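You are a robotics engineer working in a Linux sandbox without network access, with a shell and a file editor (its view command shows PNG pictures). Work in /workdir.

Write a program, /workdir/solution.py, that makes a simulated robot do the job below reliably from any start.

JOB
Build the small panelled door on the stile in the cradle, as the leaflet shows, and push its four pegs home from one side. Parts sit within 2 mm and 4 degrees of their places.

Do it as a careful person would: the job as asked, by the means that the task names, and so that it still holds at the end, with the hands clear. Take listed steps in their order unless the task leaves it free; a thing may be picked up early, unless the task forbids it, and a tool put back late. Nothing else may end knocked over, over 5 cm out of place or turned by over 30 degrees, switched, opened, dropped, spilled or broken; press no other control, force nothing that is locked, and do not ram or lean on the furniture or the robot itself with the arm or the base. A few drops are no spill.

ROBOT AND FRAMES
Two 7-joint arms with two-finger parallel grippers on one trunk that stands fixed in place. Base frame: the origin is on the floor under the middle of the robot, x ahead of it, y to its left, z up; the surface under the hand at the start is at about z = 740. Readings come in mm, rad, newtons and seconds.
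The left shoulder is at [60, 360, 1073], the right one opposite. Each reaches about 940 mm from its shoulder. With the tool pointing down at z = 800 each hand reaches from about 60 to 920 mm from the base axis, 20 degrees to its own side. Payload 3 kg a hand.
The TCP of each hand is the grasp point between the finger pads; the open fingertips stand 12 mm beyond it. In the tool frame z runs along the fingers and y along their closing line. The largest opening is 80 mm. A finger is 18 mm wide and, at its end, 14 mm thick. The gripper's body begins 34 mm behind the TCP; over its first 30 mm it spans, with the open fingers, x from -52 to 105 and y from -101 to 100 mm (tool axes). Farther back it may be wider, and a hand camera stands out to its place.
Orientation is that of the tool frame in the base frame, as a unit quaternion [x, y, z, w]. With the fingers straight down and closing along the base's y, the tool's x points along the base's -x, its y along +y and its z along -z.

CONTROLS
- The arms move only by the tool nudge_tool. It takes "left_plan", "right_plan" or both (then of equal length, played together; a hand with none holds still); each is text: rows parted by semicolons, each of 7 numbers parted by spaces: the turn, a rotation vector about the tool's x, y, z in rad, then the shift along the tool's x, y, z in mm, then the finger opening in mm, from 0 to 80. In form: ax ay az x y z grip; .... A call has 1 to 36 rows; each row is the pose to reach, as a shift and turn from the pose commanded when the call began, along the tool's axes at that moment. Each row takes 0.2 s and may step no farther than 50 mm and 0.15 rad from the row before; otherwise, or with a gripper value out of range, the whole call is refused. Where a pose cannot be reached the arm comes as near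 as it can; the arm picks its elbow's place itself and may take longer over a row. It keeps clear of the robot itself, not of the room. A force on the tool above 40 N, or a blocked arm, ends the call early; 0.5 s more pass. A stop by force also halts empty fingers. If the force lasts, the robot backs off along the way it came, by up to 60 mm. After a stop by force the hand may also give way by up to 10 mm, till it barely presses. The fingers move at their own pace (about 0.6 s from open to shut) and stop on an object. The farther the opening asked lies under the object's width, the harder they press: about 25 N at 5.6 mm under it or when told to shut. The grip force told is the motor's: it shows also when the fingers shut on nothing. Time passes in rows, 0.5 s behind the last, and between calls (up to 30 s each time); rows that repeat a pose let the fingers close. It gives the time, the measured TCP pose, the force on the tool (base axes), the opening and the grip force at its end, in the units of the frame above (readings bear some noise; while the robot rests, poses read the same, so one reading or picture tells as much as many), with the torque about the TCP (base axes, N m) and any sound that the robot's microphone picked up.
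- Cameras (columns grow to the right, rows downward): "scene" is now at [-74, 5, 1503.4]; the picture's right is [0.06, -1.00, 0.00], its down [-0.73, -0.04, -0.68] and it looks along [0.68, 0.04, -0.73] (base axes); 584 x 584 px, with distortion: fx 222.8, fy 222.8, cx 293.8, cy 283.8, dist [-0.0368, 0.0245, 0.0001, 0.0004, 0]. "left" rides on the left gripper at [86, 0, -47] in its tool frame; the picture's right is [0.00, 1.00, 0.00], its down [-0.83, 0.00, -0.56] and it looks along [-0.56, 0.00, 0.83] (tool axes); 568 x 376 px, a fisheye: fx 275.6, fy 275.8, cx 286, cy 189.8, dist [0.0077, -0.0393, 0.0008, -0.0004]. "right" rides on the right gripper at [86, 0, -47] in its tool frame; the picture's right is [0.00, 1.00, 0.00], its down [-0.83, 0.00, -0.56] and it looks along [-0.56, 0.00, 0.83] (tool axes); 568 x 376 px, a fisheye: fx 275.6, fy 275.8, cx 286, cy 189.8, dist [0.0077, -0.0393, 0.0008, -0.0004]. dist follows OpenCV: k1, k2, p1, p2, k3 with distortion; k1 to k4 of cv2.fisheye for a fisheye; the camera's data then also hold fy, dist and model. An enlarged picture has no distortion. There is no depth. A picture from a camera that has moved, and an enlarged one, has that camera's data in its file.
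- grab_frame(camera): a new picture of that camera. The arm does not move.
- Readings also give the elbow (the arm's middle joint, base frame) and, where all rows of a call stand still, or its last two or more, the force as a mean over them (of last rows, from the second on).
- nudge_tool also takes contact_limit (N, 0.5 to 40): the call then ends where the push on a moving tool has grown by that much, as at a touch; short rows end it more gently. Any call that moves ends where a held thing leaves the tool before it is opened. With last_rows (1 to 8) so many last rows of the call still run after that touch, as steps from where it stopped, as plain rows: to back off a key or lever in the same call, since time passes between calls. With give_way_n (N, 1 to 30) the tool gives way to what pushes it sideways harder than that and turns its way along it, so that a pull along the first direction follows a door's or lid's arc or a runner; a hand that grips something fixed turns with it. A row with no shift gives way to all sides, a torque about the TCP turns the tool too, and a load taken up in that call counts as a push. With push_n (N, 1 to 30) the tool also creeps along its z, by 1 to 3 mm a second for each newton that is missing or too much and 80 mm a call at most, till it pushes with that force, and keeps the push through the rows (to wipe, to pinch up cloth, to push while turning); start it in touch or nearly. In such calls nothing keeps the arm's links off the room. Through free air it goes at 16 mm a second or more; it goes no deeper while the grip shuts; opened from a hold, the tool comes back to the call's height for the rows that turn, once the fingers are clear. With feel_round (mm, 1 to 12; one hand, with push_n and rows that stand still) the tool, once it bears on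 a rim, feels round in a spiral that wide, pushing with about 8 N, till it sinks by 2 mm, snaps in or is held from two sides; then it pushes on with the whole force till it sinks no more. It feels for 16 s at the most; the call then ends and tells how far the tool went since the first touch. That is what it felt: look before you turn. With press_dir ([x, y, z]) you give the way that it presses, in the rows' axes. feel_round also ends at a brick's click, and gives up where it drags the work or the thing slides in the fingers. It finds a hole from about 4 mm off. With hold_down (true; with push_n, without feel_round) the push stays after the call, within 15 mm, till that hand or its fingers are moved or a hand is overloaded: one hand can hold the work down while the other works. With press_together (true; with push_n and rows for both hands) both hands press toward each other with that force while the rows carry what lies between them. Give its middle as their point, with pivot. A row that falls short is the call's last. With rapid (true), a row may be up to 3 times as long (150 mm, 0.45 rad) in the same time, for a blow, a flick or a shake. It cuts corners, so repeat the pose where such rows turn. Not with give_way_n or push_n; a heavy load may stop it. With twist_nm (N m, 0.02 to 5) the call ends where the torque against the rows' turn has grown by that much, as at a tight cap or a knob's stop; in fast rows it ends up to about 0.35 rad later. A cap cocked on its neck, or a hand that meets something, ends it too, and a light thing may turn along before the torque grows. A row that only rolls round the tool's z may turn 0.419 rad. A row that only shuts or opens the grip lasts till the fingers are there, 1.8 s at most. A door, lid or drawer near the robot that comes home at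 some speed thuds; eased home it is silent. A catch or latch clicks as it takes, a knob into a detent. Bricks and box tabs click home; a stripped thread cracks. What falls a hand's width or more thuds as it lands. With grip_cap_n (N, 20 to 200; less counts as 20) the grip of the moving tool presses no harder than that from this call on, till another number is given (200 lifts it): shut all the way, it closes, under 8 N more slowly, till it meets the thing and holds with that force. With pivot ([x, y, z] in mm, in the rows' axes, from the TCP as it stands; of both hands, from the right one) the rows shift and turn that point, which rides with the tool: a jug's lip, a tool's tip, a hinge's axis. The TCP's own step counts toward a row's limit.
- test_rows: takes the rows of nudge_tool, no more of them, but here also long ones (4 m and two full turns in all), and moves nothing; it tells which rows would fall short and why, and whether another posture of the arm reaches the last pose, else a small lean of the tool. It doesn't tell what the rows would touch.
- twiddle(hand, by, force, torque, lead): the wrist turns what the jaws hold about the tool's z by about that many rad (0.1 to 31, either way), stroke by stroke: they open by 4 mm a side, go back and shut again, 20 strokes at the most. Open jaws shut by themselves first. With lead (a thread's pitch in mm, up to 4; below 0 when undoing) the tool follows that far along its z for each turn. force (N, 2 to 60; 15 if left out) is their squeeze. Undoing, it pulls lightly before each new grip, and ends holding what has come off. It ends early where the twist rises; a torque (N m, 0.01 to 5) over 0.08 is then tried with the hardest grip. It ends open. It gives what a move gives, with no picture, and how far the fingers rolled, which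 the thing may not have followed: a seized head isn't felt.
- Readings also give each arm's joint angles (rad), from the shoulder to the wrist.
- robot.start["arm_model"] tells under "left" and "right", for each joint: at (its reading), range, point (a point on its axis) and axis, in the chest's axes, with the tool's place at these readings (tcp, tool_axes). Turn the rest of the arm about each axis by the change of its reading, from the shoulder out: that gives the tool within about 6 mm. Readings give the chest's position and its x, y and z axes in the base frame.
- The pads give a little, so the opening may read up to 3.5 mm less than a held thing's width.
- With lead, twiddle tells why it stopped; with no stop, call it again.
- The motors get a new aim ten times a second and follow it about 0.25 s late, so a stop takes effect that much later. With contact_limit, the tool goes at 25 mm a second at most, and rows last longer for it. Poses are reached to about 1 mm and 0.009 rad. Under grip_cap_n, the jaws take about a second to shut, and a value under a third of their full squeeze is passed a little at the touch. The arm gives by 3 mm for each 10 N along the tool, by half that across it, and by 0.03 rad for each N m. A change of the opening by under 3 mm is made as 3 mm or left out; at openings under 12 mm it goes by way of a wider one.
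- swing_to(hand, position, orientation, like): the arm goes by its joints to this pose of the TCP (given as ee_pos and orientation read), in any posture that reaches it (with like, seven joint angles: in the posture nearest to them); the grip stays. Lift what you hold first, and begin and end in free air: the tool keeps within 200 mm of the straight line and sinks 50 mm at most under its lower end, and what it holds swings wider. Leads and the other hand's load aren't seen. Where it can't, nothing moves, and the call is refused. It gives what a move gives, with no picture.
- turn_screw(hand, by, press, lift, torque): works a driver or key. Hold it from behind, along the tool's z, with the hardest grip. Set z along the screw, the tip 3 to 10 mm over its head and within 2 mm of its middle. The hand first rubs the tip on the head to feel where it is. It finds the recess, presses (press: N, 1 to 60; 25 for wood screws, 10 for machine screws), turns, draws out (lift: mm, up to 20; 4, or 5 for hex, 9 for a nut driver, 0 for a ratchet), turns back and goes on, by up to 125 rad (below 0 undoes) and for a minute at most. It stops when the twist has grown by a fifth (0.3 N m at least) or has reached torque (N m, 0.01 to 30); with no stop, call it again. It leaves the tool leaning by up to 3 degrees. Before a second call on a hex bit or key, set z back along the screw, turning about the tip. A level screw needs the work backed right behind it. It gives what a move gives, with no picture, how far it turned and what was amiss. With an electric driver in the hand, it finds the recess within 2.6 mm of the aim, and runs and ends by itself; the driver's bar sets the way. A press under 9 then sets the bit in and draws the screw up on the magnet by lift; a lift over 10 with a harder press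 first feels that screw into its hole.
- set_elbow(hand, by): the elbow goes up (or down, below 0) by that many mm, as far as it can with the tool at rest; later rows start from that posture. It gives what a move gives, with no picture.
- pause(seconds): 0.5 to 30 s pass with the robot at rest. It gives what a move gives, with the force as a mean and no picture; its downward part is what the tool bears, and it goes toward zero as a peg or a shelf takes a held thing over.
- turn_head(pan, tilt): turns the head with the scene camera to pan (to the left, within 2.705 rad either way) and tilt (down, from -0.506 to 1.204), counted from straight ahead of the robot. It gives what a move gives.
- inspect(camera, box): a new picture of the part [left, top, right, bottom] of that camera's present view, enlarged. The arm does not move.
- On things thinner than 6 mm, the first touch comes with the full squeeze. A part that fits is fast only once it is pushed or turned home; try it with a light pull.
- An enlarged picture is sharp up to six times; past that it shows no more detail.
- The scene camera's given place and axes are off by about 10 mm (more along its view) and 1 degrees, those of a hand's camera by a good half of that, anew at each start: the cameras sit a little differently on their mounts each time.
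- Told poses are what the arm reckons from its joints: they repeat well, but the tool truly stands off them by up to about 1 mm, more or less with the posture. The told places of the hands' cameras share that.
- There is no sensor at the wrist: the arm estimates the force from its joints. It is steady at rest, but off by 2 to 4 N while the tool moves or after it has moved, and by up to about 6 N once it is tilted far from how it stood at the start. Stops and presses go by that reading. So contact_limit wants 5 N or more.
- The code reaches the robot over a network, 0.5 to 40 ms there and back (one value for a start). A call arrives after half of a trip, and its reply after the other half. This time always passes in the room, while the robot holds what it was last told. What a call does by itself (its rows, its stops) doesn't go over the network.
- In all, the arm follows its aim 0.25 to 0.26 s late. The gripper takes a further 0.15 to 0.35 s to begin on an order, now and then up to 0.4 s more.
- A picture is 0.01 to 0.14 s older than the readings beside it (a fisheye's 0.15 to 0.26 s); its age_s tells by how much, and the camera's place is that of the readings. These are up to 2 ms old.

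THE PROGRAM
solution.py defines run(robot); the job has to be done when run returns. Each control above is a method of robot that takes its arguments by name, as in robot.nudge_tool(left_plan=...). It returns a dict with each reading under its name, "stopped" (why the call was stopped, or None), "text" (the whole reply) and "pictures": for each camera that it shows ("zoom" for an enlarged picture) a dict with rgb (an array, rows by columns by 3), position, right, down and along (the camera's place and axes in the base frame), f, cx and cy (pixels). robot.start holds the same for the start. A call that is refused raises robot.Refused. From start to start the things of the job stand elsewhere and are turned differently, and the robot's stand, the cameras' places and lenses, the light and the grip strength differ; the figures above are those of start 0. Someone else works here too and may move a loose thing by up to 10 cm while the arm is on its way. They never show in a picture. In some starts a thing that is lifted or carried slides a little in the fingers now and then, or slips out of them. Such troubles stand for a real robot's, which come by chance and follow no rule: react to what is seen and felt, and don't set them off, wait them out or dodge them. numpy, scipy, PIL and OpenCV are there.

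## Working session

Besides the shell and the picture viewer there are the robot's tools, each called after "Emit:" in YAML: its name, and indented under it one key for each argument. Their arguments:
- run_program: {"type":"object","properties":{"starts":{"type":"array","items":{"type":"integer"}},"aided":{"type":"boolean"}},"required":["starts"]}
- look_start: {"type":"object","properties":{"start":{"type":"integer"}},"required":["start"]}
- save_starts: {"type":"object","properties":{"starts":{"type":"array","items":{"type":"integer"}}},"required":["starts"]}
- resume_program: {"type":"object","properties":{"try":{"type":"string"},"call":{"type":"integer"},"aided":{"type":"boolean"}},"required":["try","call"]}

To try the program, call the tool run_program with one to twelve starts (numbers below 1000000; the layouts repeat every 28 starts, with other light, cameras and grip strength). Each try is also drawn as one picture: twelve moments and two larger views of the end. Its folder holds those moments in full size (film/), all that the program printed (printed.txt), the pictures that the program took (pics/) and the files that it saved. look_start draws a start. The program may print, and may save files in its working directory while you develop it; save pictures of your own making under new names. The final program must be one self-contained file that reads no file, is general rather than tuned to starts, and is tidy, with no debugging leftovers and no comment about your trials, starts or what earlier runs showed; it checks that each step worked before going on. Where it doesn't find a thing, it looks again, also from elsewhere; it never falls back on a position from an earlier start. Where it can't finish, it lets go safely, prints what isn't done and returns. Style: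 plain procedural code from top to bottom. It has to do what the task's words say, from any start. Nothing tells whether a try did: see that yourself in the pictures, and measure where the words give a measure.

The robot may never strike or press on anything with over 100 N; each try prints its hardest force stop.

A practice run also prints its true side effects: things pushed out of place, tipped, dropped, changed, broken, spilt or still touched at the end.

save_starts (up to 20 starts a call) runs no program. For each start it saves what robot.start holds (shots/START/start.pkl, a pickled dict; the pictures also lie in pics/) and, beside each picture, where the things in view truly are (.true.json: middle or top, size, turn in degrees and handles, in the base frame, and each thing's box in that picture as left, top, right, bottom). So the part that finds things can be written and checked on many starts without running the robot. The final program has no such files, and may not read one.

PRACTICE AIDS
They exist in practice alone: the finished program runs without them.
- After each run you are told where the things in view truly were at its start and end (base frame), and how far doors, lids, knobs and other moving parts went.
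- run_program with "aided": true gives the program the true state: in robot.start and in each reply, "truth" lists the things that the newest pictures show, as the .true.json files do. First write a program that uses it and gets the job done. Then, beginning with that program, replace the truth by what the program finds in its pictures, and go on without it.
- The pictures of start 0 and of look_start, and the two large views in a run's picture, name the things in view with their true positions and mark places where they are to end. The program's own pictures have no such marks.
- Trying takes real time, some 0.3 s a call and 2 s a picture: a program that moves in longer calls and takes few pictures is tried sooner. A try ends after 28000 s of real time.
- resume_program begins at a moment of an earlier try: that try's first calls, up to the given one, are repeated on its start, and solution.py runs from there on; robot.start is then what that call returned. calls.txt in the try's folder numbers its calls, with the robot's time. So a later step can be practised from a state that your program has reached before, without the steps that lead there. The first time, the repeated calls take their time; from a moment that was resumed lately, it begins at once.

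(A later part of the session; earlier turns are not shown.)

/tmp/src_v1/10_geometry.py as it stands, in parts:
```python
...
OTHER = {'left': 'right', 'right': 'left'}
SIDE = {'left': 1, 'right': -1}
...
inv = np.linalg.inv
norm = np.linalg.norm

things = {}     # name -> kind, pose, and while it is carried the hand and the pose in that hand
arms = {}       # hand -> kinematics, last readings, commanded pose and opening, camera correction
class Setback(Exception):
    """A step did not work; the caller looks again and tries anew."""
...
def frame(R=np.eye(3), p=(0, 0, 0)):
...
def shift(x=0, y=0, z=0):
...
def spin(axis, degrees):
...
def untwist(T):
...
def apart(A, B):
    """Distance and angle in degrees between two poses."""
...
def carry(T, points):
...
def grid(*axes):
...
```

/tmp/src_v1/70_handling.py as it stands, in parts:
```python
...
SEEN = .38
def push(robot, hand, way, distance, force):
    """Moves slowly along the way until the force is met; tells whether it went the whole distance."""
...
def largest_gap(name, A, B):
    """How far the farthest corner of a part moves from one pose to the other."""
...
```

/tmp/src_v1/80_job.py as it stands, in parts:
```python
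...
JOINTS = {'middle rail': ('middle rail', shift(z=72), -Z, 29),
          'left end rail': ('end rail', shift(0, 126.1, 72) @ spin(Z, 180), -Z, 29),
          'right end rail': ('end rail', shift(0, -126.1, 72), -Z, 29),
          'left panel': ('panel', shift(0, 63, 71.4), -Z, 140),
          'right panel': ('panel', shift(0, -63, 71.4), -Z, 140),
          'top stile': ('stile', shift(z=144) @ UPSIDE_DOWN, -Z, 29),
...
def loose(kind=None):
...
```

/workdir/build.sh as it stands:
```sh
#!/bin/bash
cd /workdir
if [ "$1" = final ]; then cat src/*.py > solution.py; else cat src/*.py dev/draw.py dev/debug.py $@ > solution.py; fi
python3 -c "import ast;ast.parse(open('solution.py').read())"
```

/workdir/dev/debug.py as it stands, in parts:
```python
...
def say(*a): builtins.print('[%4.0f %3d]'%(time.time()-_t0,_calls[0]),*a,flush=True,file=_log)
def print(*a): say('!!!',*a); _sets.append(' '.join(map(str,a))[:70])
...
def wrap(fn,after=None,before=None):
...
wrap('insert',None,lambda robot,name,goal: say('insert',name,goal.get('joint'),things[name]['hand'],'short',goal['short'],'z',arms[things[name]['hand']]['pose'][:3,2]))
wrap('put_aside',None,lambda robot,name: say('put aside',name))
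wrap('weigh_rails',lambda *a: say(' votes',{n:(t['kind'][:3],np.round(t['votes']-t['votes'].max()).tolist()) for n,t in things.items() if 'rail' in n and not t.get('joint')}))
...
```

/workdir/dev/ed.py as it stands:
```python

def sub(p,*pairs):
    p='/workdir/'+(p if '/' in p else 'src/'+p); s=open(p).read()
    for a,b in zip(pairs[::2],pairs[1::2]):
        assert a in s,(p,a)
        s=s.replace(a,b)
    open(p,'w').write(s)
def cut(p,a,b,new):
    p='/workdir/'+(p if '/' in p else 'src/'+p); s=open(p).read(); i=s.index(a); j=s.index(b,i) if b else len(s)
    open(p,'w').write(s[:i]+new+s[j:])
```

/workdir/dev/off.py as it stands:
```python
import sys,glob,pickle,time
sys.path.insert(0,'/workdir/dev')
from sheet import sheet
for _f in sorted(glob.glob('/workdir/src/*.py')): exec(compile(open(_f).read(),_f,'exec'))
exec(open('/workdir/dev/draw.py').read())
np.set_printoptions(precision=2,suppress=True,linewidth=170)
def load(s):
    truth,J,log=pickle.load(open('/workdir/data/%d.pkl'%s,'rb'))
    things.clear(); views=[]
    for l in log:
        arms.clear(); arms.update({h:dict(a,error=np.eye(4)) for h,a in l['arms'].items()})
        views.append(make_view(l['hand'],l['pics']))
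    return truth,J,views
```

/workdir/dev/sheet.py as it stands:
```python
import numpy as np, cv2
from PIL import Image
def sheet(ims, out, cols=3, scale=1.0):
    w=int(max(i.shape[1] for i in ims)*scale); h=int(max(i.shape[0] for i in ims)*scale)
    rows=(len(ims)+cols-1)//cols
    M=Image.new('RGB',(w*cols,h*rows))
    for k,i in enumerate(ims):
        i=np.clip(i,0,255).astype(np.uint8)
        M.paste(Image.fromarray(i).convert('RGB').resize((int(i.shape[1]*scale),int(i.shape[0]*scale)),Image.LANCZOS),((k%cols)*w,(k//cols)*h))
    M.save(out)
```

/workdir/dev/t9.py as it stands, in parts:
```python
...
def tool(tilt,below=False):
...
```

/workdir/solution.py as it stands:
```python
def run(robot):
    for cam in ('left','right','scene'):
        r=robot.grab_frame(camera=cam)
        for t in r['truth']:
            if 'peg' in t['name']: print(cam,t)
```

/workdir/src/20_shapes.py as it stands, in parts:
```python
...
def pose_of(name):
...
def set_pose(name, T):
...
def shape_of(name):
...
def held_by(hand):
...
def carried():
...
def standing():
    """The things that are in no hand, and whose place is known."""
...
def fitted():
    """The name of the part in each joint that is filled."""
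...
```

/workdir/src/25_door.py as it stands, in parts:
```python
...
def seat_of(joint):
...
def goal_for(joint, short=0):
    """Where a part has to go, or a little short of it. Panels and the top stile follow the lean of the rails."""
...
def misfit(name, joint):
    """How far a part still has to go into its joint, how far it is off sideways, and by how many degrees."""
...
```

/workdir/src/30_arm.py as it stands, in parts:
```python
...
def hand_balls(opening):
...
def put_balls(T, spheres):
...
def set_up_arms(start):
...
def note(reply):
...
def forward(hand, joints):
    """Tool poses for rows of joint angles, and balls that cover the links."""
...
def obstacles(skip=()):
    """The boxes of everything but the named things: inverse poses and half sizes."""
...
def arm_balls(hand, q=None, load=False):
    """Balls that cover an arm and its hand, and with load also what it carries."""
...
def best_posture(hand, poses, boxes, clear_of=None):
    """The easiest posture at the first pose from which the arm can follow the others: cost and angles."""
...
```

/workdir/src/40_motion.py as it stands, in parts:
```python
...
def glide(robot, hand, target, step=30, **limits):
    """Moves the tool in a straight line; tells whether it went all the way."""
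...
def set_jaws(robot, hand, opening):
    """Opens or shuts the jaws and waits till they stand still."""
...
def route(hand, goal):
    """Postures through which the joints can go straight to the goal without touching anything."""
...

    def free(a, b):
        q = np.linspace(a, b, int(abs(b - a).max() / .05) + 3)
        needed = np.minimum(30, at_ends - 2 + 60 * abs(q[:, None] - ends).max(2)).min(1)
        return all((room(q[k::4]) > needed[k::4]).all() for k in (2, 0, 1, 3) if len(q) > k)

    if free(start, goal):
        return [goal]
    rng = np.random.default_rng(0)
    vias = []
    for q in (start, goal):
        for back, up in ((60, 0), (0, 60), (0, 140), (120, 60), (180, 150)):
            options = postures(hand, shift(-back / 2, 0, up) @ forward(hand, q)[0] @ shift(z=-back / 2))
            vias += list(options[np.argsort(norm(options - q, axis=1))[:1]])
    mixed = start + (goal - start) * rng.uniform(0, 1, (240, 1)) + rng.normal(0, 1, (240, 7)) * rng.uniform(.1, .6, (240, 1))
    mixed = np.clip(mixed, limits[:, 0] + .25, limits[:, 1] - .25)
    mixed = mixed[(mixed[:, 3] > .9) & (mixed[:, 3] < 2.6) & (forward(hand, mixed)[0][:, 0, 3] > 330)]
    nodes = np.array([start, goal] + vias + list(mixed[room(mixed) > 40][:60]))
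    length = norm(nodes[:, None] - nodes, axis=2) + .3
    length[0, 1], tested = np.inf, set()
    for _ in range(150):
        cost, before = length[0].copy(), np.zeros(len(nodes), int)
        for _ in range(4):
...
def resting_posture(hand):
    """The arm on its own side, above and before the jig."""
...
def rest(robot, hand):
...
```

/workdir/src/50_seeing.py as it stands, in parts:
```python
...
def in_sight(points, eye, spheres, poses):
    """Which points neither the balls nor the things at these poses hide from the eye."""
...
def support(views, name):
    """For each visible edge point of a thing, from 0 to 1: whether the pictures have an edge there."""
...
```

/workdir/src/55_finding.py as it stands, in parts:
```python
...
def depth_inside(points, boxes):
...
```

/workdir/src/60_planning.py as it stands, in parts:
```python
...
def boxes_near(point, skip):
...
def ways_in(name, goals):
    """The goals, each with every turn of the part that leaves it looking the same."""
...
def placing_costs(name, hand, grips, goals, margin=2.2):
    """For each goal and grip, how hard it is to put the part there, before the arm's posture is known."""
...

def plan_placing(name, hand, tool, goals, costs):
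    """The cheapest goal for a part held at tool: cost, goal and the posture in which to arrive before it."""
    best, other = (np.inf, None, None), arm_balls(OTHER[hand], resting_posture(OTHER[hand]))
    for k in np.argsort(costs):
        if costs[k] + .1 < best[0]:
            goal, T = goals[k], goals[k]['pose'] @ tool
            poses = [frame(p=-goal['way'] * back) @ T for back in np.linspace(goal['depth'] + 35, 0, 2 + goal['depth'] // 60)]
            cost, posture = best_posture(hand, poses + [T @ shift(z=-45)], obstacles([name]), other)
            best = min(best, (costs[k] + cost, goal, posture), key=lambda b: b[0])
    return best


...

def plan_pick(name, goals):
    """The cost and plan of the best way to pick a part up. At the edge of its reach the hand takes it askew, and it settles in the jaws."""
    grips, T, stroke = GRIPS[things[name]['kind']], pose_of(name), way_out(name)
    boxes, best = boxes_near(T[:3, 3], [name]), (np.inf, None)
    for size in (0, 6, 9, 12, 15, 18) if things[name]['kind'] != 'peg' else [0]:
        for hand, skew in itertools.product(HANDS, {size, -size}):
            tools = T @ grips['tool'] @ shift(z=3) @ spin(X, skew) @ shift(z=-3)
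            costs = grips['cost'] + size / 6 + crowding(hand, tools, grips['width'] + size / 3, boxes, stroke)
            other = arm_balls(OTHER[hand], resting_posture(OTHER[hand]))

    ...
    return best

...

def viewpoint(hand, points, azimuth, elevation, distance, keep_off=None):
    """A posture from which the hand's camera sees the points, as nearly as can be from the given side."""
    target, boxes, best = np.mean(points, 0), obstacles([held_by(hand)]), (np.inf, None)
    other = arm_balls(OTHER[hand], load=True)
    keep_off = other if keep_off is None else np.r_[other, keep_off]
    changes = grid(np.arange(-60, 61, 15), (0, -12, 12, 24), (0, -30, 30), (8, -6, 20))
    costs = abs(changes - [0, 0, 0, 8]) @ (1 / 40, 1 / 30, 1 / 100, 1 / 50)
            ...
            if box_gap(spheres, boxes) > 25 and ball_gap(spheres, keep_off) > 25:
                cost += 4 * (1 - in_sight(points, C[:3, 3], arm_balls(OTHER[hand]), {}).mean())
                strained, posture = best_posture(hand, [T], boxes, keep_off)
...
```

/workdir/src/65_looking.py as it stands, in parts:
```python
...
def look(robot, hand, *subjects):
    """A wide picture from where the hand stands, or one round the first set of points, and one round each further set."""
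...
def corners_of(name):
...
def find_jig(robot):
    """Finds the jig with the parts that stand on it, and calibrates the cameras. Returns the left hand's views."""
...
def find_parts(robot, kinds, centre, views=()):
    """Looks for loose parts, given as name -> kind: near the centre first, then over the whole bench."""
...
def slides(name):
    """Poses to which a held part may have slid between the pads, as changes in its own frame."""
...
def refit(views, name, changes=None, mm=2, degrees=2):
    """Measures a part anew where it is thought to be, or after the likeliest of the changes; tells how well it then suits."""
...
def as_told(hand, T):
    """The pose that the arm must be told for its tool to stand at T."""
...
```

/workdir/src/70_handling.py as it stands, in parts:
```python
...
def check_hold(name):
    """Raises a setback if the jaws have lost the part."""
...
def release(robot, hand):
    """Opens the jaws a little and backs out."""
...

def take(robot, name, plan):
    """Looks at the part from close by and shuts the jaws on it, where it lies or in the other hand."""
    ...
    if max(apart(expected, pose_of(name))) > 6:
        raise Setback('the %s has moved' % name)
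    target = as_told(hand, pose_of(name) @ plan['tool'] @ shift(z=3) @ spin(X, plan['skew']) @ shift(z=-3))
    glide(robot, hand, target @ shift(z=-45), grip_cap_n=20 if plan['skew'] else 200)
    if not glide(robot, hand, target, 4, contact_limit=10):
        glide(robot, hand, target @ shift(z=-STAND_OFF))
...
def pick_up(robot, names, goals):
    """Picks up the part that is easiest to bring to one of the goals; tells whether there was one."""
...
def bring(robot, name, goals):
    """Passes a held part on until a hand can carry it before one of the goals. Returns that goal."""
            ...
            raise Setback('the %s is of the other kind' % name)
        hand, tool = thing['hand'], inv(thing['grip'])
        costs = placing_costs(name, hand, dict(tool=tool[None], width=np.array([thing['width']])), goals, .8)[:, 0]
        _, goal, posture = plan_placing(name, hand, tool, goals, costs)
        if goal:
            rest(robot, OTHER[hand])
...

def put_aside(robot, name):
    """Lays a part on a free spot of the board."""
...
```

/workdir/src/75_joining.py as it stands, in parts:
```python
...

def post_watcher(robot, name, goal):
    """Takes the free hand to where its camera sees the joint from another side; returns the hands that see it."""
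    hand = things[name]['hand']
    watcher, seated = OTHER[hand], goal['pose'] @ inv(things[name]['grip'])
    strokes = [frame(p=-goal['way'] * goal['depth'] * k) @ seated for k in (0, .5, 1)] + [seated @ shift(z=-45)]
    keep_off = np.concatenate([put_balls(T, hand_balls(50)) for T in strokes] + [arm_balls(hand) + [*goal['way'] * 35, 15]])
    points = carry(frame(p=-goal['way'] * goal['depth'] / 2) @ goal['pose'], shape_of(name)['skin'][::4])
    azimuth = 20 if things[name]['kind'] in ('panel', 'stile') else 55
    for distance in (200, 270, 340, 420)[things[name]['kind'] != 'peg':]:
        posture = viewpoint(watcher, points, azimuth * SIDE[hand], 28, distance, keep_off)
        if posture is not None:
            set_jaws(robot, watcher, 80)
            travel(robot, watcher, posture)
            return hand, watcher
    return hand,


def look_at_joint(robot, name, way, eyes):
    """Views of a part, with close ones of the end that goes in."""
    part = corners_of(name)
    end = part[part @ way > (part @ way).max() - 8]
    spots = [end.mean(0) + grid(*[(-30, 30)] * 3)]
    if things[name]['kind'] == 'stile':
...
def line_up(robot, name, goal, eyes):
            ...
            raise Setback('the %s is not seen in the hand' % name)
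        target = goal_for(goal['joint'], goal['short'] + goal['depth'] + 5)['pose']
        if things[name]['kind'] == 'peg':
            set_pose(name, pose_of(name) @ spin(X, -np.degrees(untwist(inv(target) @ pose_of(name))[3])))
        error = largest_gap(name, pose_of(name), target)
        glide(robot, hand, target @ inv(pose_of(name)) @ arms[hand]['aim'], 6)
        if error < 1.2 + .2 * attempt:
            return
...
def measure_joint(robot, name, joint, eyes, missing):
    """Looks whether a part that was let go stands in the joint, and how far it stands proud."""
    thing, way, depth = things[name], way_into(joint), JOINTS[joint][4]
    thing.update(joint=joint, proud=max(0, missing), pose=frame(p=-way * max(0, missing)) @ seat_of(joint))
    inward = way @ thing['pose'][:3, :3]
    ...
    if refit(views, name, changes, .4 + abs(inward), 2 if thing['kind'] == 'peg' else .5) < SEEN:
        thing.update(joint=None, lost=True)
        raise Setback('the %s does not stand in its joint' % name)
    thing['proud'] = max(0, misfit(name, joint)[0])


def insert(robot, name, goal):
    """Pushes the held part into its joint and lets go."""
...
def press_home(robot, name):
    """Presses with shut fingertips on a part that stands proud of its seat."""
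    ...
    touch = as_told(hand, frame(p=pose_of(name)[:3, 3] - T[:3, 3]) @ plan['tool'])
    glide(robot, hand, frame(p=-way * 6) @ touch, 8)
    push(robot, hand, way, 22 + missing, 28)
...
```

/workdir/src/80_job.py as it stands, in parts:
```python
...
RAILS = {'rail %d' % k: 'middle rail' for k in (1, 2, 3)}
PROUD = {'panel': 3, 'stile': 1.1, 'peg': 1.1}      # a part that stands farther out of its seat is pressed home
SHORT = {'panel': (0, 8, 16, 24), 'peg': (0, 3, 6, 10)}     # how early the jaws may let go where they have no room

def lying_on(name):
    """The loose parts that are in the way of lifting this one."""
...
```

```bash
cd /workdir; cat > /tmp/a.py <<'E'
exec(open('/workdir/dev/off.py').read())
R=pickle.load(open('/workdir/runs/017_start3/refits.pkl','rb'))
r=R[48]; arms.update(r['arms']); things.clear(); things.update(r['things'])
name='peg 3'; hand='right'; thing=things[name]
print(arms[hand]['joints'],R[49]['arms'][hand]['joints'],R[50]['arms'][hand]['joints'])
thing['grip']=R[49]['things'][name]['grip']
goals=[goal_for(j,x) for j in list(JOINTS)[6:] if j not in fitted() for x in SHORT['peg']]; goals=ways_in(name,goals); tool=inv(thing['grip'])
costs = placing_costs(name, hand, dict(tool=tool[None], width=np.array([thing['width']])), goals, .8)[:, 0]
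_, goal, posture = plan_placing(name, hand, tool, goals, costs)
last=arms[hand]['joints']
for via in route(hand,posture):
    count = int(np.ceil(max(abs((via - last) * [1, 1, 1, 1, 1, 1, .4]).max() / .55, .01)))
    for q in np.linspace(last, via, count + 1)[1:]: print(q,forward(hand,q)[0][:3,3])
    last=via; print('via')
E
python3 /tmp/a.py; sed -n 604,618p runs/017_start3/calls.txt
```

```text
[ 0.23  0.68 -0.14  1.91  2.22 -0.01  1.06] [ 0.34  0.54 -0.26  2.08  2.33  0.03  0.97] [-0.07  0.83  0.67  1.82 -0.29 -0.17 -2.39]
[ 0.44  0.65 -0.28  2.07  1.69 -0.33  0.4 ] [ 635.22 -432.73  836.51]
via
[ 0.26  0.36  0.15  1.82  1.21 -0.25 -0.07] [ 779.04 -201.3  1124.95]
via
[ 0.27  0.44  0.2   1.75  0.69 -0.03 -0.54] [ 787.14  -78.42 1106.67]
[ 0.28  0.53  0.25  1.69  0.17  0.19 -1.01] [ 756.37   14.01 1055.17]
[ 0.29  0.61  0.3   1.63 -0.35  0.41 -1.49] [719.68  55.35 990.17]
[ 0.3   0.7   0.36  1.56 -0.87  0.63 -1.96] [706.63  54.78 937.98]
via
604 676.8 s pause
605 676.8 s inspect
606 676.8 s inspect
607 678.8 s swing_to
608 679.9 s nudge_tool
609 680.9 s pause
610 680.9 s inspect
611 681.0 s inspect
612 684.0 s swing_to
613 686.4 s swing_to
614 688.3 s swing_to
615 689.9 s swing_to
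616 691.5 s swing_to
617 693.2 s swing_to
618 694.4 s nudge_tool
```

```bash
cd /workdir; ./build.sh; wc -l solution.py; ls runs | tail -8; grep -n "def travel" -A22 src/40_motion.py | head -30; grep -n "def fit_next" -A22 src/80_job.py
```

```text
1742 solution.py
016_start7
017_start1
017_start3
017_start4
017_start6
017_start8
017_start9
018_start1
93:def travel(robot, hand, goal):
94-    """Takes the arm through free air to the given joint angles, in short swings."""
95-    arm, stride = arms[hand], .55 if held_by(hand) else .8
96-    arm['error'] = np.eye(4)
97-    for via in route(hand, goal):
98-        count = int(np.ceil(max(abs((via - arm['joints']) * [1, 1, 1, 1, 1, 1, .4]).max() / stride, .01)))
99-        for q in np.linspace(arm['joints'], via, count + 1)[1:]:
100-            T = forward(hand, q)[0]
101-            try:
102-                reply = note(robot.swing_to(hand=hand, position=T[:3, 3].tolist(), like=q.tolist(),
103-                                            orientation=Rotation.from_matrix(T[:3, :3]).as_quat().tolist()))
104-            except robot.Refused as refusal:
105-                raise Setback('the %s arm would not swing: %s' % (hand, refusal))
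106-            if reply['stopped'] or apart(arm['pose'], T)[0] > 5:
107-                arm['aim'] = arm['pose']
108-                raise Setback('the %s arm stopped on its way: %s' % (hand, reply['stopped']))
109-            arm['aim'] = T
110-
111-
112-def resting_posture(hand):
113-    """The arm on its own side, above and before the jig."""
114-    if 'rest' not in arms[hand]:
115-        options = postures(hand, shift(470, 380 * SIDE[hand], 1090) @ DOWN)
16:def fit_next(robot, kind):
17-    """Fits one loose part of this kind, or first clears away a part that hinders it."""
18-    joints = [joint for joint in JOINTS if JOINTS[joint][0] == kind and joint not in fitted()]
19-    goals = [goal_for(joint, short) for joint in joints for short in SHORT.get(kind, [0])]
20-    lower = [goal for goal in goals if 'lower' in goal['joint']]
21-    free = [name for name in loose(kind) if not lying_on(name)]
22-    if carried() and (carried() not in loose(kind) or things[carried()].pop('awkward', False)):
23-        put_aside(robot, carried())
24-    elif carried() or (lower and pick_up(robot, free, lower)) or pick_up(robot, free, goals):
25-        goals = [dict(goal, cost=goal['cost'] + 3 * ('upper' in goal['joint'])) for goal in goals]
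26-        insert(robot, carried(), bring(robot, carried(), goals))
27-    else:
28-        name = min(loose(kind), key=lambda name: len(lying_on(name)))
29-        cover = lying_on(name) or sorted((other for other in loose() if other != name and things[other]['kind'] != 'peg'),
30-                                         key=lambda other: apart(pose_of(other), pose_of(name))[0])
31-        if not cover or apart(pose_of(cover[0]), pose_of(name))[0] > 200:
32-            raise Setback('there is no grip on the %s' % name)
33-        put_aside(robot, (lying_on(cover[0]) or cover)[0])
34-
35-
36-def find_lost(robot, name):
37-    thing = things.pop(name)
38-    try:
```

```bash
cd /workdir; grep -n -B3 'slipped' runs/01[4-7]*/log.txt runs/01[0-6]*/printed.txt 2>/dev/null | cut -c1-200 | head -40; cat > /tmp/e.py <<'E'
exec(open('/workdir/dev/ed.py').read())
cut('40_motion.py','def travel','def resting_posture','''def swing(robot, hand, q, halvings=2):
    """One swing to the given joint angles; where that is refused, two of half the length."""
    arm, T = arms[hand], forward(hand, q)[0]
    try:
        reply = note(robot.swing_to(hand=hand, position=T[:3, 3].tolist(), like=q.tolist(),
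                                    orientation=Rotation.from_matrix(T[:3, :3]).as_quat().tolist()))
    except robot.Refused as refusal:
        if not halvings:
            raise Setback('the %s arm would not swing: %s' % (hand, refusal))
        swing(robot, hand, (arm['joints'] + q) / 2, halvings - 1)
        return swing(robot, hand, q, halvings - 1)
    if reply['stopped'] or apart(arm['pose'], T)[0] > 5:
        arm['aim'] = arm['pose']
        raise Setback('the %s arm stopped on its way: %s' % (hand, reply['stopped']))
    arm['aim'] = T


def travel(robot, hand, goal):
    """Takes the arm through free air to the given joint angles, in short swings."""
    arm, stride = arms[hand], .55 if held_by(hand) else .8
    arm['error'] = np.eye(4)
    for via in route(hand, goal):
        count = int(np.ceil(max(abs((via - arm['joints']) * [1, 1, 1, 1, 1, 1, .4]).max() / stride, .01)))
        for q in np.linspace(arm['joints'], via, count + 1)[1:]:
            swing(robot, hand, q)


''')
sub('40_motion.py',"    rng = np.random.default_rng(0)\n    vias","    vias",
"rng.uniform(0, 1, (240, 1)) + rng.normal(0, 1, (240, 7)) * rng.uniform(.1, .6, (240, 1))",
"dice.uniform(0, 1, (240, 1)) + dice.normal(0, 1, (240, 7)) * dice.uniform(.1, .6, (240, 1))")
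sub('10_geometry.py',"norm = np.linalg.norm\n","norm = np.linalg.norm\ndice = np.random.default_rng(0)\n")

# the watcher takes account of what hides the joint
sub('60_planning.py','''def viewpoint(hand, points, azimuth, elevation, distance, keep_off=None):
    """A posture from which the hand's camera sees the points, as nearly as can be from the given side."""
    target, boxes, best = np.mean(points, 0), obstacles([held_by(hand)]), (np.inf, None)
    other = arm_balls(OTHER[hand], load=True)
    keep_off = other if keep_off is None else np.r_[other, keep_off]
''','''def viewpoint(hand, points, azimuth, elevation, distance, ahead=np.zeros((0, 4)), screens=()):
    """A posture from which the hand's camera sees the points, as nearly as can be from the given side.

    ahead are balls that cover where the other arm will go; screens are things that may hide the points."""
    target, boxes, best = np.mean(points, 0), obstacles([held_by(hand)]), (np.inf, None)
    keep_off, hiding = np.r_[arm_balls(OTHER[hand], load=True), ahead], np.r_[arm_balls(OTHER[hand]), ahead]
''',"""in_sight(points, C[:3, 3], arm_balls(OTHER[hand]), {}).mean())""","""in_sight(points, C[:3, 3], hiding, {name: pose_of(name) for name in screens}).mean())""")
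cut('75_joining.py','def post_watcher','def look_at_joint','''def post_watcher(robot, name, goal):
    """Takes the free hand to where its camera sees the joint from another side; returns the hands that see it."""
    hand, kind = things[name]['hand'], things[name]['kind']
    watcher, seated = OTHER[hand], goal['pose'] @ inv(things[name]['grip'])
    strokes = [frame(p=-goal['way'] * goal['depth'] * k) @ seated for k in (0, .5, 1)] + [seated @ shift(z=-45)]
    ahead = np.concatenate([put_balls(T, hand_balls(arms[hand]['gap'])) for T in strokes]
                           + [arm_balls(hand)[:7] + [*goal['way'] * 35, 15]])
    points = carry(frame(p=-goal['way'] * goal['depth'] / 2) @ goal['pose'], shape_of(name)['skin'][::4])
    if kind == 'peg':
        points = carry(frame(p=-goal['way'] * (goal['depth'] + 5)) @ goal['pose'], grid((4, 12, 20), (-3, 3), (-3, 3)))
        ahead = ahead[np.abs(ahead[:, 3]) > 7]
    azimuth = 20 if kind in ('panel', 'stile') else 55
    for distance in (200, 270, 340, 420)[kind != 'peg':]:
        posture = viewpoint(watcher, points, azimuth * SIDE[hand], 28, distance, ahead, standing())
        if posture is not None:
            set_jaws(robot, watcher, 80)
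            travel(robot, watcher, posture)
            return hand, watcher
    return hand,


''')
E
python3 /tmp/e.py; cd runs/017_start6;  python3 ../../dev/mont.py /tmp/m.jpg 1 0.55 v040* v042* v061*
```

```text
runs/017_start6/log.txt-21-[ 241 129]  refit v6 rail 1 score 0.84 n [304] moved [-0.2  0.1 -0.1  0.  -0.2 -0.3] at [805.  291.4 763.5] views [0.67] [0.3]
runs/017_start6/log.txt-22-[ 248 133]  gap left 39.3
runs/017_start6/log.txt-23-[ 250 134]    TEXT nudge_tool stopped in row 11 (left hand): the held thing left the tool; the commanded pose is now the measured one
runs/017_start6/log.txt:24:[ 252 137] !!! the rail 1 slipped out of the jaws
--
runs/016_start2/printed.txt-10-[ 156  79]  gap left 39.2 F [-0.3 -1.1  1.8]
runs/016_start2/printed.txt-11-[ 160  80]    TEXT stopped in row 13 (left hand): the held thing left the tool; the commanded pose is now the measured one
runs/016_start2/printed.txt-12-[ 160  80]    short left [-0.15 -0.1  -0.5   0.22 -0.06  0.04] F [-0.1  0.5  0.4]
runs/016_start2/printed.txt:13:the rail 2 slipped out of the jaws
--
runs/016_start3/printed.txt-45-the left arm stopped on its way: stopped (left hand): the held thing left the tool; the commanded pose is now the measured one
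runs/016_start3/printed.txt-46-[ 420 214] --- step
runs/016_start3/printed.txt-47-[ 421 215]  gap left 0.0 F [ 0.6 -3.9  2.3]
runs/016_start3/printed.txt:48:the rail 3 slipped out of the jaws
```

View /tmp/m.jpg

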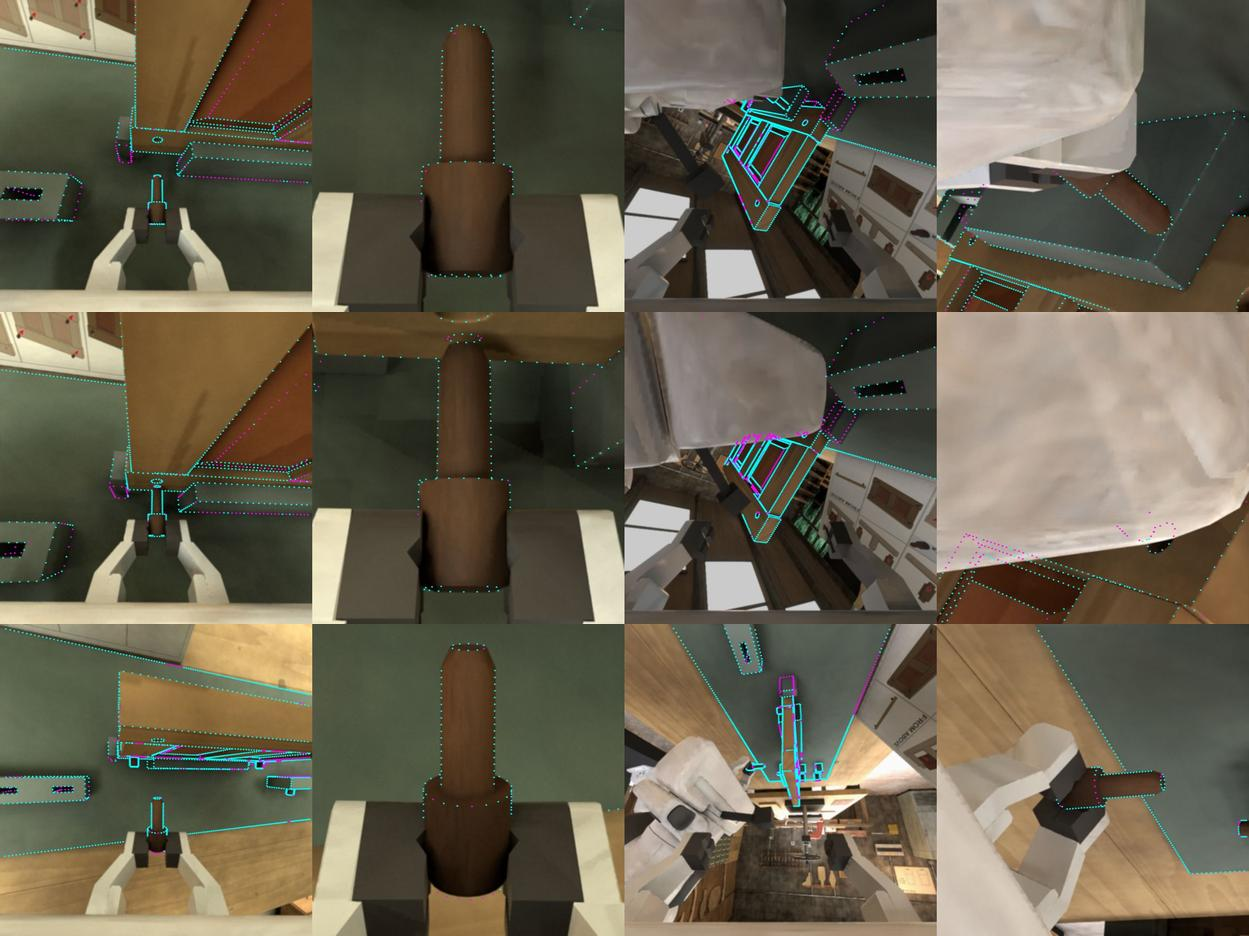

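```bash
cd /workdir; cat > /tmp/e.py <<'E'
exec(open('/workdir/dev/ed.py').read())
cut('60_planning.py','def viewpoint','    changes = grid(np.arange(-60','''def viewpoint(hand, points, azimuth, elevation, distance, later=()):
    """A posture from which the hand's camera sees the points, as nearly as can be from the given side.

    later are poses that the other hand will take: it must keep off them all, and see past the first."""
    target, boxes, best = np.mean(points, 0), obstacles([held_by(hand)]), (np.inf, None)
    other = [arm_balls(OTHER[hand])] + [put_balls(T, hand_balls(arms[OTHER[hand]]['gap'])) for T in later]
    hiding, screens = np.concatenate(other[:2]), {name: pose_of(name) for name in standing() if later}
    keep_off = np.concatenate([arm_balls(OTHER[hand], load=True)] + other[1:]) + [0, 0, 0, 12 * bool(later)]
''')
sub('60_planning.py',"in_sight(points, C[:3, 3], hiding, {name: pose_of(name) for name in screens})","in_sight(points, C[:3, 3], hiding, screens)")
cut('75_joining.py','def post_watcher','def look_at_joint','''def post_watcher(robot, name, goal):
    """Takes the free hand to where its camera sees the joint from another side; returns the hands that see it."""
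    hand, kind = things[name]['hand'], things[name]['kind']
    poses = [frame(p=-goal['way'] * (goal['depth'] + 5) * k) @ goal['pose'] for k in (1, .5, 0)]
    tools = [T @ inv(things[name]['grip']) for T in poses]
    points = carry(poses[0], grid((4, 12, 20), (-3, 3), (-3, 3))) if kind == 'peg' else carry(poses[1], shape_of(name)['skin'][::4])
    azimuth = {'panel': 20, 'stile': 20, 'peg': 70}.get(kind, 55) * SIDE[hand]
    for distance in (200, 270, 340, 420)[kind != 'peg':]:
        posture = viewpoint(OTHER[hand], points, azimuth, 28, distance, tools + [tools[-1] @ shift(z=-45)])
        if posture is not None:
            set_jaws(robot, OTHER[hand], 80)
            travel(robot, OTHER[hand], posture)
            return hand, OTHER[hand]
    return hand,


''')
E
python3 /tmp/e.py; cat > dev/t10.py <<'E'
import sys
src=open('/workdir/dev/off.py').read(); exec(src)
for run in sys.argv[1:]:
    R=pickle.load(open('/workdir/runs/%s/refits.pkl'%run,'rb')); done=set()
    for r in R:
        name=r['name']
        if len(r['views'])==2 and r['things'][name].get('hand') and name not in done:
            done.add(name); arms.update(r['arms']); things.clear(); things.update(r['things'])
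            hand=things[name]['hand']; kind=things[name]['kind']; w=OTHER[hand]
            arms[w]['joints']=resting_posture(w); arms[w]['pose']=forward(w,arms[w]['joints'])[0]
            j=min((j for j in JOINTS if JOINTS[j][0]==kind and j not in fitted()),key=lambda j:apart(seat_of(j),pose_of(name))[0]); goal=goal_for(j)
            if kind=='peg': set_pose(name, pose_of(name) @ spin(X, -np.degrees(untwist(inv(goal['pose']) @ pose_of(name))[3])))
            got=[]; set_jaws=lambda *a:None; travel=lambda robot,h,q: got.append(q); t=time.time()
            post_watcher(None,name,goal)
            if not got: print(run,j,'NONE'); continue
            C=forward(w,got[0])[0]@CAMERA; T=frame(p=-goal['way']*(goal['depth']+5))@goal['pose']; d=T[:3,3]-C[:3,3]
            pts=carry(T,shape_of(name)['skin']); vis=in_sight(pts,C[:3,3],put_balls(T@inv(things[name]['grip']),hand_balls(arms[hand]['gap'])),{n:pose_of(n) for n in standing()}).mean()
            print(run,j,hand,'az %.0f el %.0f d %.0f vis %.2f %.1fs'%(np.degrees(np.arctan2(d[1],d[0])),np.degrees(np.arcsin(-d[2]/norm(d))),norm(d),vis,time.time()-t))
E
python3 dev/t10.py 017_start6 017_start8 017_start1
```

```text
017_start6 middle rail left az 85 el 24 d 263 vis 0.86 0.5s
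017_start6 left end rail left az 70 el 24 d 259 vis 0.83 0.8s
017_start6 right end rail right az -100 el 24 d 259 vis 0.89 0.3s
017_start6 right panel right az -19 el 12 d 242 vis 0.91 0.2s
017_start6 left panel right az -19 el 12 d 242 vis 0.91 0.1s
017_start6 top stile right az -18 el 13 d 263 vis 0.97 0.1s
017_start6 lower left peg right az -104 el 28 d 202 vis 0.81 0.1s
017_start6 lower right peg right az -57 el 16 d 264 vis 0.72 0.4s
017_start6 upper left peg right az -103 el 28 d 272 vis 0.78 0.4s
017_start6 upper right peg right az -73 el 28 d 266 vis 0.67 0.3s
017_start8 middle rail left az 85 el 24 d 263 vis 0.88 0.8s
017_start8 right end rail left az 85 el 24 d 263 vis 0.88 1.0s
017_start8 left end rail left az 70 el 12 d 263 vis 0.84 0.6s
017_start8 right panel right az -19 el 12 d 242 vis 0.92 0.1s
017_start8 left panel left az 21 el 12 d 246 vis 0.91 0.3s
017_start8 top stile left az 22 el 13 d 270 vis 0.96 0.2s
017_start8 lower right peg left az 89 el 28 d 199 vis 0.75 0.0s
017_start8 lower left peg left az 73 el 16 d 266 vis 0.72 0.2s
017_start8 upper right peg right az -103 el 16 d 272 vis 0.61 0.6s
017_start8 upper left peg right az -89 el 16 d 199 vis 0.78 0.1s
017_start1 middle rail left az 85 el 24 d 263 vis 0.87 0.9s
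017_start1 right end rail left az 85 el 24 d 263 vis 0.88 1.1s
017_start1 left end rail left az 70 el 24 d 259 vis 0.84 0.5s
017_start1 left panel left az 21 el 12 d 246 vis 0.91 0.1s
017_start1 right panel right az -19 el 12 d 242 vis 0.91 0.1s
017_start1 top stile left az 22 el 13 d 270 vis 0.95 0.2s
017_start1 lower right peg left az 74 el 29 d 197 vis 0.69 0.0s
017_start1 lower left peg right az -74 el 29 d 197 vis 0.61 0.0s
017_start1 upper right peg right az -103 el 16 d 272 vis 0.61 0.6s
017_start1 upper left peg right az -89 el 28 d 199 vis 0.81 0.1s
```

```bash
cd /workdir; cat > /tmp/e.py <<'E'
exec(open('/workdir/dev/ed.py').read())
sub('60_planning.py','def plan_pick(name, goals):','def plan_pick(name, goals, without=()):',"boxes, best = boxes_near(T[:3, 3], [name]), (np.inf, None)\n    for size","boxes, best = boxes_near(T[:3, 3], [name, *without]), (np.inf, None)\n    for size",
'def plan_placing(','''def held_costs(name, goals, margin):
    """The same for the grip in which a part is held now."""
    grip = dict(tool=inv(things[name]['grip'])[None], width=np.array([things[name]['width']]))
    return placing_costs(name, things[name]['hand'], grip, goals, margin)[:, 0]


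def plan_placing(''')
sub('70_handling.py',"""        hand, tool = thing['hand'], inv(thing['grip'])
        costs = placing_costs(name, hand, dict(tool=tool[None], width=np.array([thing['width']])), goals, .8)[:, 0]
        _, goal, posture = plan_placing(name, hand, tool, goals, costs)
""","""        hand = thing['hand']
        _, goal, posture = plan_placing(name, hand, inv(thing['grip']), goals, held_costs(name, goals, .8))
""",
"""        raise Setback('the %s has moved' % name)
""","""        raise Setback('the %s has moved' % name)
    if not giver:
        check_neighbours(view, name)
""",
'def take(robot','''def check_neighbours(view, name):
    """Raises a setback if the view shows that another loose part has left its place."""
    for other in set(loose()) & set(standing()) - {name}:
        votes = support([view], other)
        if len(votes) > 150 and votes.mean() < .3:
            things[other]['lost'] = refit([view], other, None, 4, 4) < SEEN
            raise Setback('the %s has moved' % other)


def take(robot''')
cut('70_handling.py','def put_aside','','''def free_spots(name):
    """Places on the bench before the board, clear of the other parts, the nearest first."""
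    spots = carry(pose_of('jig'), grid([-265], np.arange(-360, 361, 90), [0]))
    room = -depth_inside(spots[:, None], obstacles([name, 'jig']))
    return spots[np.argsort(norm(spots - pose_of(name)[:3, 3], axis=1) + 10 * np.maximum(0, 170 - room))][:3]


def put_aside(robot, name):
    """Lays a part flat on the bench."""
    lying = [spin(Z, yaw) @ spin(Y, side) for yaw, side in grid(np.arange(0, 180, 30), (-90, 90))]
    goals = [dict(pose=frame(p=spot + shape_of(name)['boxes'][0, 1, 0] * Z) @ T, way=-Z, depth=20, cost=k / 2)
             for k, spot in enumerate(free_spots(name)) for T in lying]
    if not carried() and not pick_up(robot, [name], goals):
        raise Setback('there is no grip on the %s' % name)
    goal, hand = bring(robot, name, goals), things[name]['hand']
    view = look(robot, hand, None, corners_of(name))
    check_hold(name)
    refit([view], name, slides(name))
    glide(robot, hand, as_told(hand, shift(z=5) @ goal['pose'] @ inv(things[name]['grip'])), 8, contact_limit=15)
    push(robot, hand, -Z, 8, 8)
    release(robot, hand)
    things[name]['lost'] = refit([look(robot, hand, None, corners_of(name))], name, None, 3, 3) < SEEN


def set_down(robot, name):
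    """Lowers a held part onto the bench however it hangs in the jaws, and lets go."""
    hand, T = things[name]['hand'], frame(p=free_spots(name)[0]) @ DOWN
    lowest = min(carry(T @ things[name]['grip'], shape_of(name)['corners'])[:, 2].min(), T[2, 3] - 12)
    rest(robot, OTHER[hand])
    cost, posture = best_posture(hand, [shift(z=T[2, 3] + 40 - lowest) @ T], obstacles([name]))
    if np.isfinite(cost):
        travel(robot, hand, posture)
    push(robot, hand, -Z, corners_of(name)[:, 2].min() - BENCH + 10, 10)
    release(robot, hand)
    things[name]['lost'] = True


''')
sub('75_joining.py',"""        target = goal_for(goal['joint'], goal['short'] + goal['depth'] + 5)['pose']
""","""        target = goal_for(goal['joint'], goal['short'] + goal['depth'] + 5)['pose']
""","""        error = largest_gap(name, pose_of(name), target)
        glide(robot, hand, target @ inv(pose_of(name)) @ arms[hand]['aim'], 6)
        if error <""","""        if np.isinf(held_costs(name, [goal_for(goal['joint'], goal['short'])], -1)[0]):
            raise Setback('the %s has slid in the jaws' % name)
        error = largest_gap(name, pose_of(name), target)
        if glide(robot, hand, target @ inv(pose_of(name)) @ arms[hand]['aim'], 6, contact_limit=15) and error <""",
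"glide(robot, hand, frame(p=-way * 6) @ touch, 8)","glide(robot, hand, frame(p=-way * 6) @ touch, 8, contact_limit=15)")
open('/workdir/src/75_joining.py','a').write('''def face_door(robot, hand, points):
    """Takes a hand to where its camera sees these points of the door from the front and from its own side."""
    rest(robot, OTHER[hand])
    for distance in (230, 300, 380):
        posture = viewpoint(hand, points, -50 * SIDE[hand], 22, distance)
        if posture is not None:
            set_jaws(robot, hand, 80)
            return travel(robot, hand, posture)
    raise Setback('the %s hand has no view of the door' % hand)


def inspect_door(robot):
    """Measures each part of the door once more, from the side on which it stands."""
    for hand in HANDS:
        joints = [joint for joint in fitted() if OTHER[hand] not in joint and not things[fitted()[joint]].get('inspected')]
        if joints:
            face_door(robot, hand, np.array([seat_of(joint)[:3, 3] for joint in joints]))
        for joint in joints:
            name = fitted()[joint]
            measure_joint(robot, name, joint, [hand], things[name]['proud'])
            things[name]['inspected'] = True


''')
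sub('75_joining.py',"thing.update(joint=joint, proud=max(0, missing), pose","thing.update(joint=joint, lost=False, inspected=False, proud=max(0, missing), pose",
"        thing.update(joint=None, lost=True)\n","        thing.update(joint=None, lost=True)\n",
"    thing['proud'] = max(0, misfit(name, joint)[0])\n","    proud, aside, degrees = misfit(name, joint)\n    thing.update(proud=max(0, proud), seated=np.hypot(proud, aside) < 2 and degrees < (6 if thing['kind'] == 'peg' else 4))\n")
cut('80_job.py','def fit_next','','''def clear_way(robot, kind, goals):
    """Puts aside a loose part that lies on one of this kind, or hems it in."""
    for name in loose(kind):
        for other in lying_on(name):
            return put_aside(robot, (lying_on(other) or [other])[0])
        for other in loose():
            if other != name and things[other]['kind'] not in ('panel', 'peg') and plan_pick(name, ways_in(name, goals), [other])[1]:
                return put_aside(robot, other)
    raise Setback('there is no grip on the %s' % kind)


def fit_next(robot, kind):
    """Fits one loose part of this kind, or first clears the way for it."""
    goals = [goal_for(joint, short) for joint in JOINTS for short in SHORT.get(kind, [0])
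             if JOINTS[joint][0] == kind and joint not in fitted()]
    due = [goal for goal in goals if goal['joint'] in EARLY] or goals
    later = [dict(goal, cost=goal['cost'] + 3) for goal in goals if 'upper' in goal['joint'] and due is not goals]
    free = [name for name in loose(kind) if not lying_on(name)]
    if carried() and things[carried()].pop('awkward', False):
        set_down(robot, carried())
    elif carried() and carried() not in loose(kind):
        put_aside(robot, carried())
    elif carried() or pick_up(robot, free, due) or (later and pick_up(robot, free, later)):
        insert(robot, carried(), bring(robot, carried(), due + later))
    else:
        clear_way(robot, kind, due)


def find_lost(robot, name):
    """Looks for a part in the joint at which it was last known, then round that place."""
    last = pose_of(name)
    for joint in JOINTS:
        if JOINTS[joint][0] == things[name]['kind'] and joint not in fitted():
            missing, aside, _ = misfit(name, joint)
            if aside < 6 and missing < JOINTS[joint][4] + 15:
                hand = 'right' if 'right' in joint else 'left'
                face_door(robot, hand, carry(seat_of(joint), shape_of(name)['corners']))
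                try:
                    return measure_joint(robot, name, joint, [hand], min(missing, JOINTS[joint][4] / 3))
                except Setback:
                    set_pose(name, last)
    thing = things.pop(name)
    try:
        find_parts(robot, {name: thing['kind']}, last[:3, 3] * [1, 1, 0] + (BENCH + 30) * Z)
    finally:
        things.setdefault(name, thing)


def next_step(robot):
    """Does what is due next; tells whether there was anything left to do."""
    if carried():
        set_jaws(robot, things[carried()]['hand'], 0)
        check_hold(carried())
    lost = [name for name in things if things[name].get('lost')]
    proud = [name for name in fitted().values()
             if things[name]['proud'] > PROUD.get(things[name]['kind'], 1.5) and things[name].get('pressed', 0) < 3]
    kinds = [kind for kind, *_ in JOINTS.values() if loose(kind)]
    if not set(RAILS) <= set(things):
        things.clear()
        views = find_jig(robot)
        find_parts(robot, RAILS, carry(pose_of('jig'), (-10, 330, 20)), views)
    elif lost:
        find_lost(robot, lost[0])
    elif proud and not carried():
        things[proud[0]]['pressed'] = things[proud[0]].get('pressed', 0) + 1
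        press_home(robot, proud[0])
    elif kinds:
        fit_next(robot, kinds[0])
    elif not all(things[name]['inspected'] for name in fitted().values()):
        inspect_door(robot)
    else:
        return False
    return True


def leave(robot):
    """Sets down what is still held and takes both hands clear."""
    for hand in HANDS * 3:
        try:
            if carried():
                set_down(robot, carried())
            rest(robot, hand)
        except Setback as setback:
            print(setback)


def run(robot):
    set_up_arms(robot.start)
    setbacks = []
    while len(setbacks) < 30 and max(map(setbacks.count, setbacks), default=0) < 4:
        try:
            if not next_step(robot):
                break
        except Setback as setback:
            print(setback)
            setbacks.append(str(setback))
    leave(robot)
    undone = [joint for joint in JOINTS if joint not in fitted() or not things[fitted()[joint]]['seated']]
    print('not in place: ' + ', '.join(undone) if undone else 'the door is built and pegged')
''')
sub('80_job.py',"SHORT = {","EARLY = ('right end rail', 'lower left peg', 'lower right peg')     # these leave more room for the rest\nSHORT = {")
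sub('dev/debug.py',"wrap('put_aside'","wrap('set_down',None,lambda robot,name: say('set down',name))\nwrap('inspect_door',None,lambda robot: say('inspect'))\nwrap('put_aside'")
E
python3 /tmp/e.py; ./build.sh; python3 -m pyflakes solution.py 2>&1 | head
```

```text
python3.13: No module named pyflakes
```

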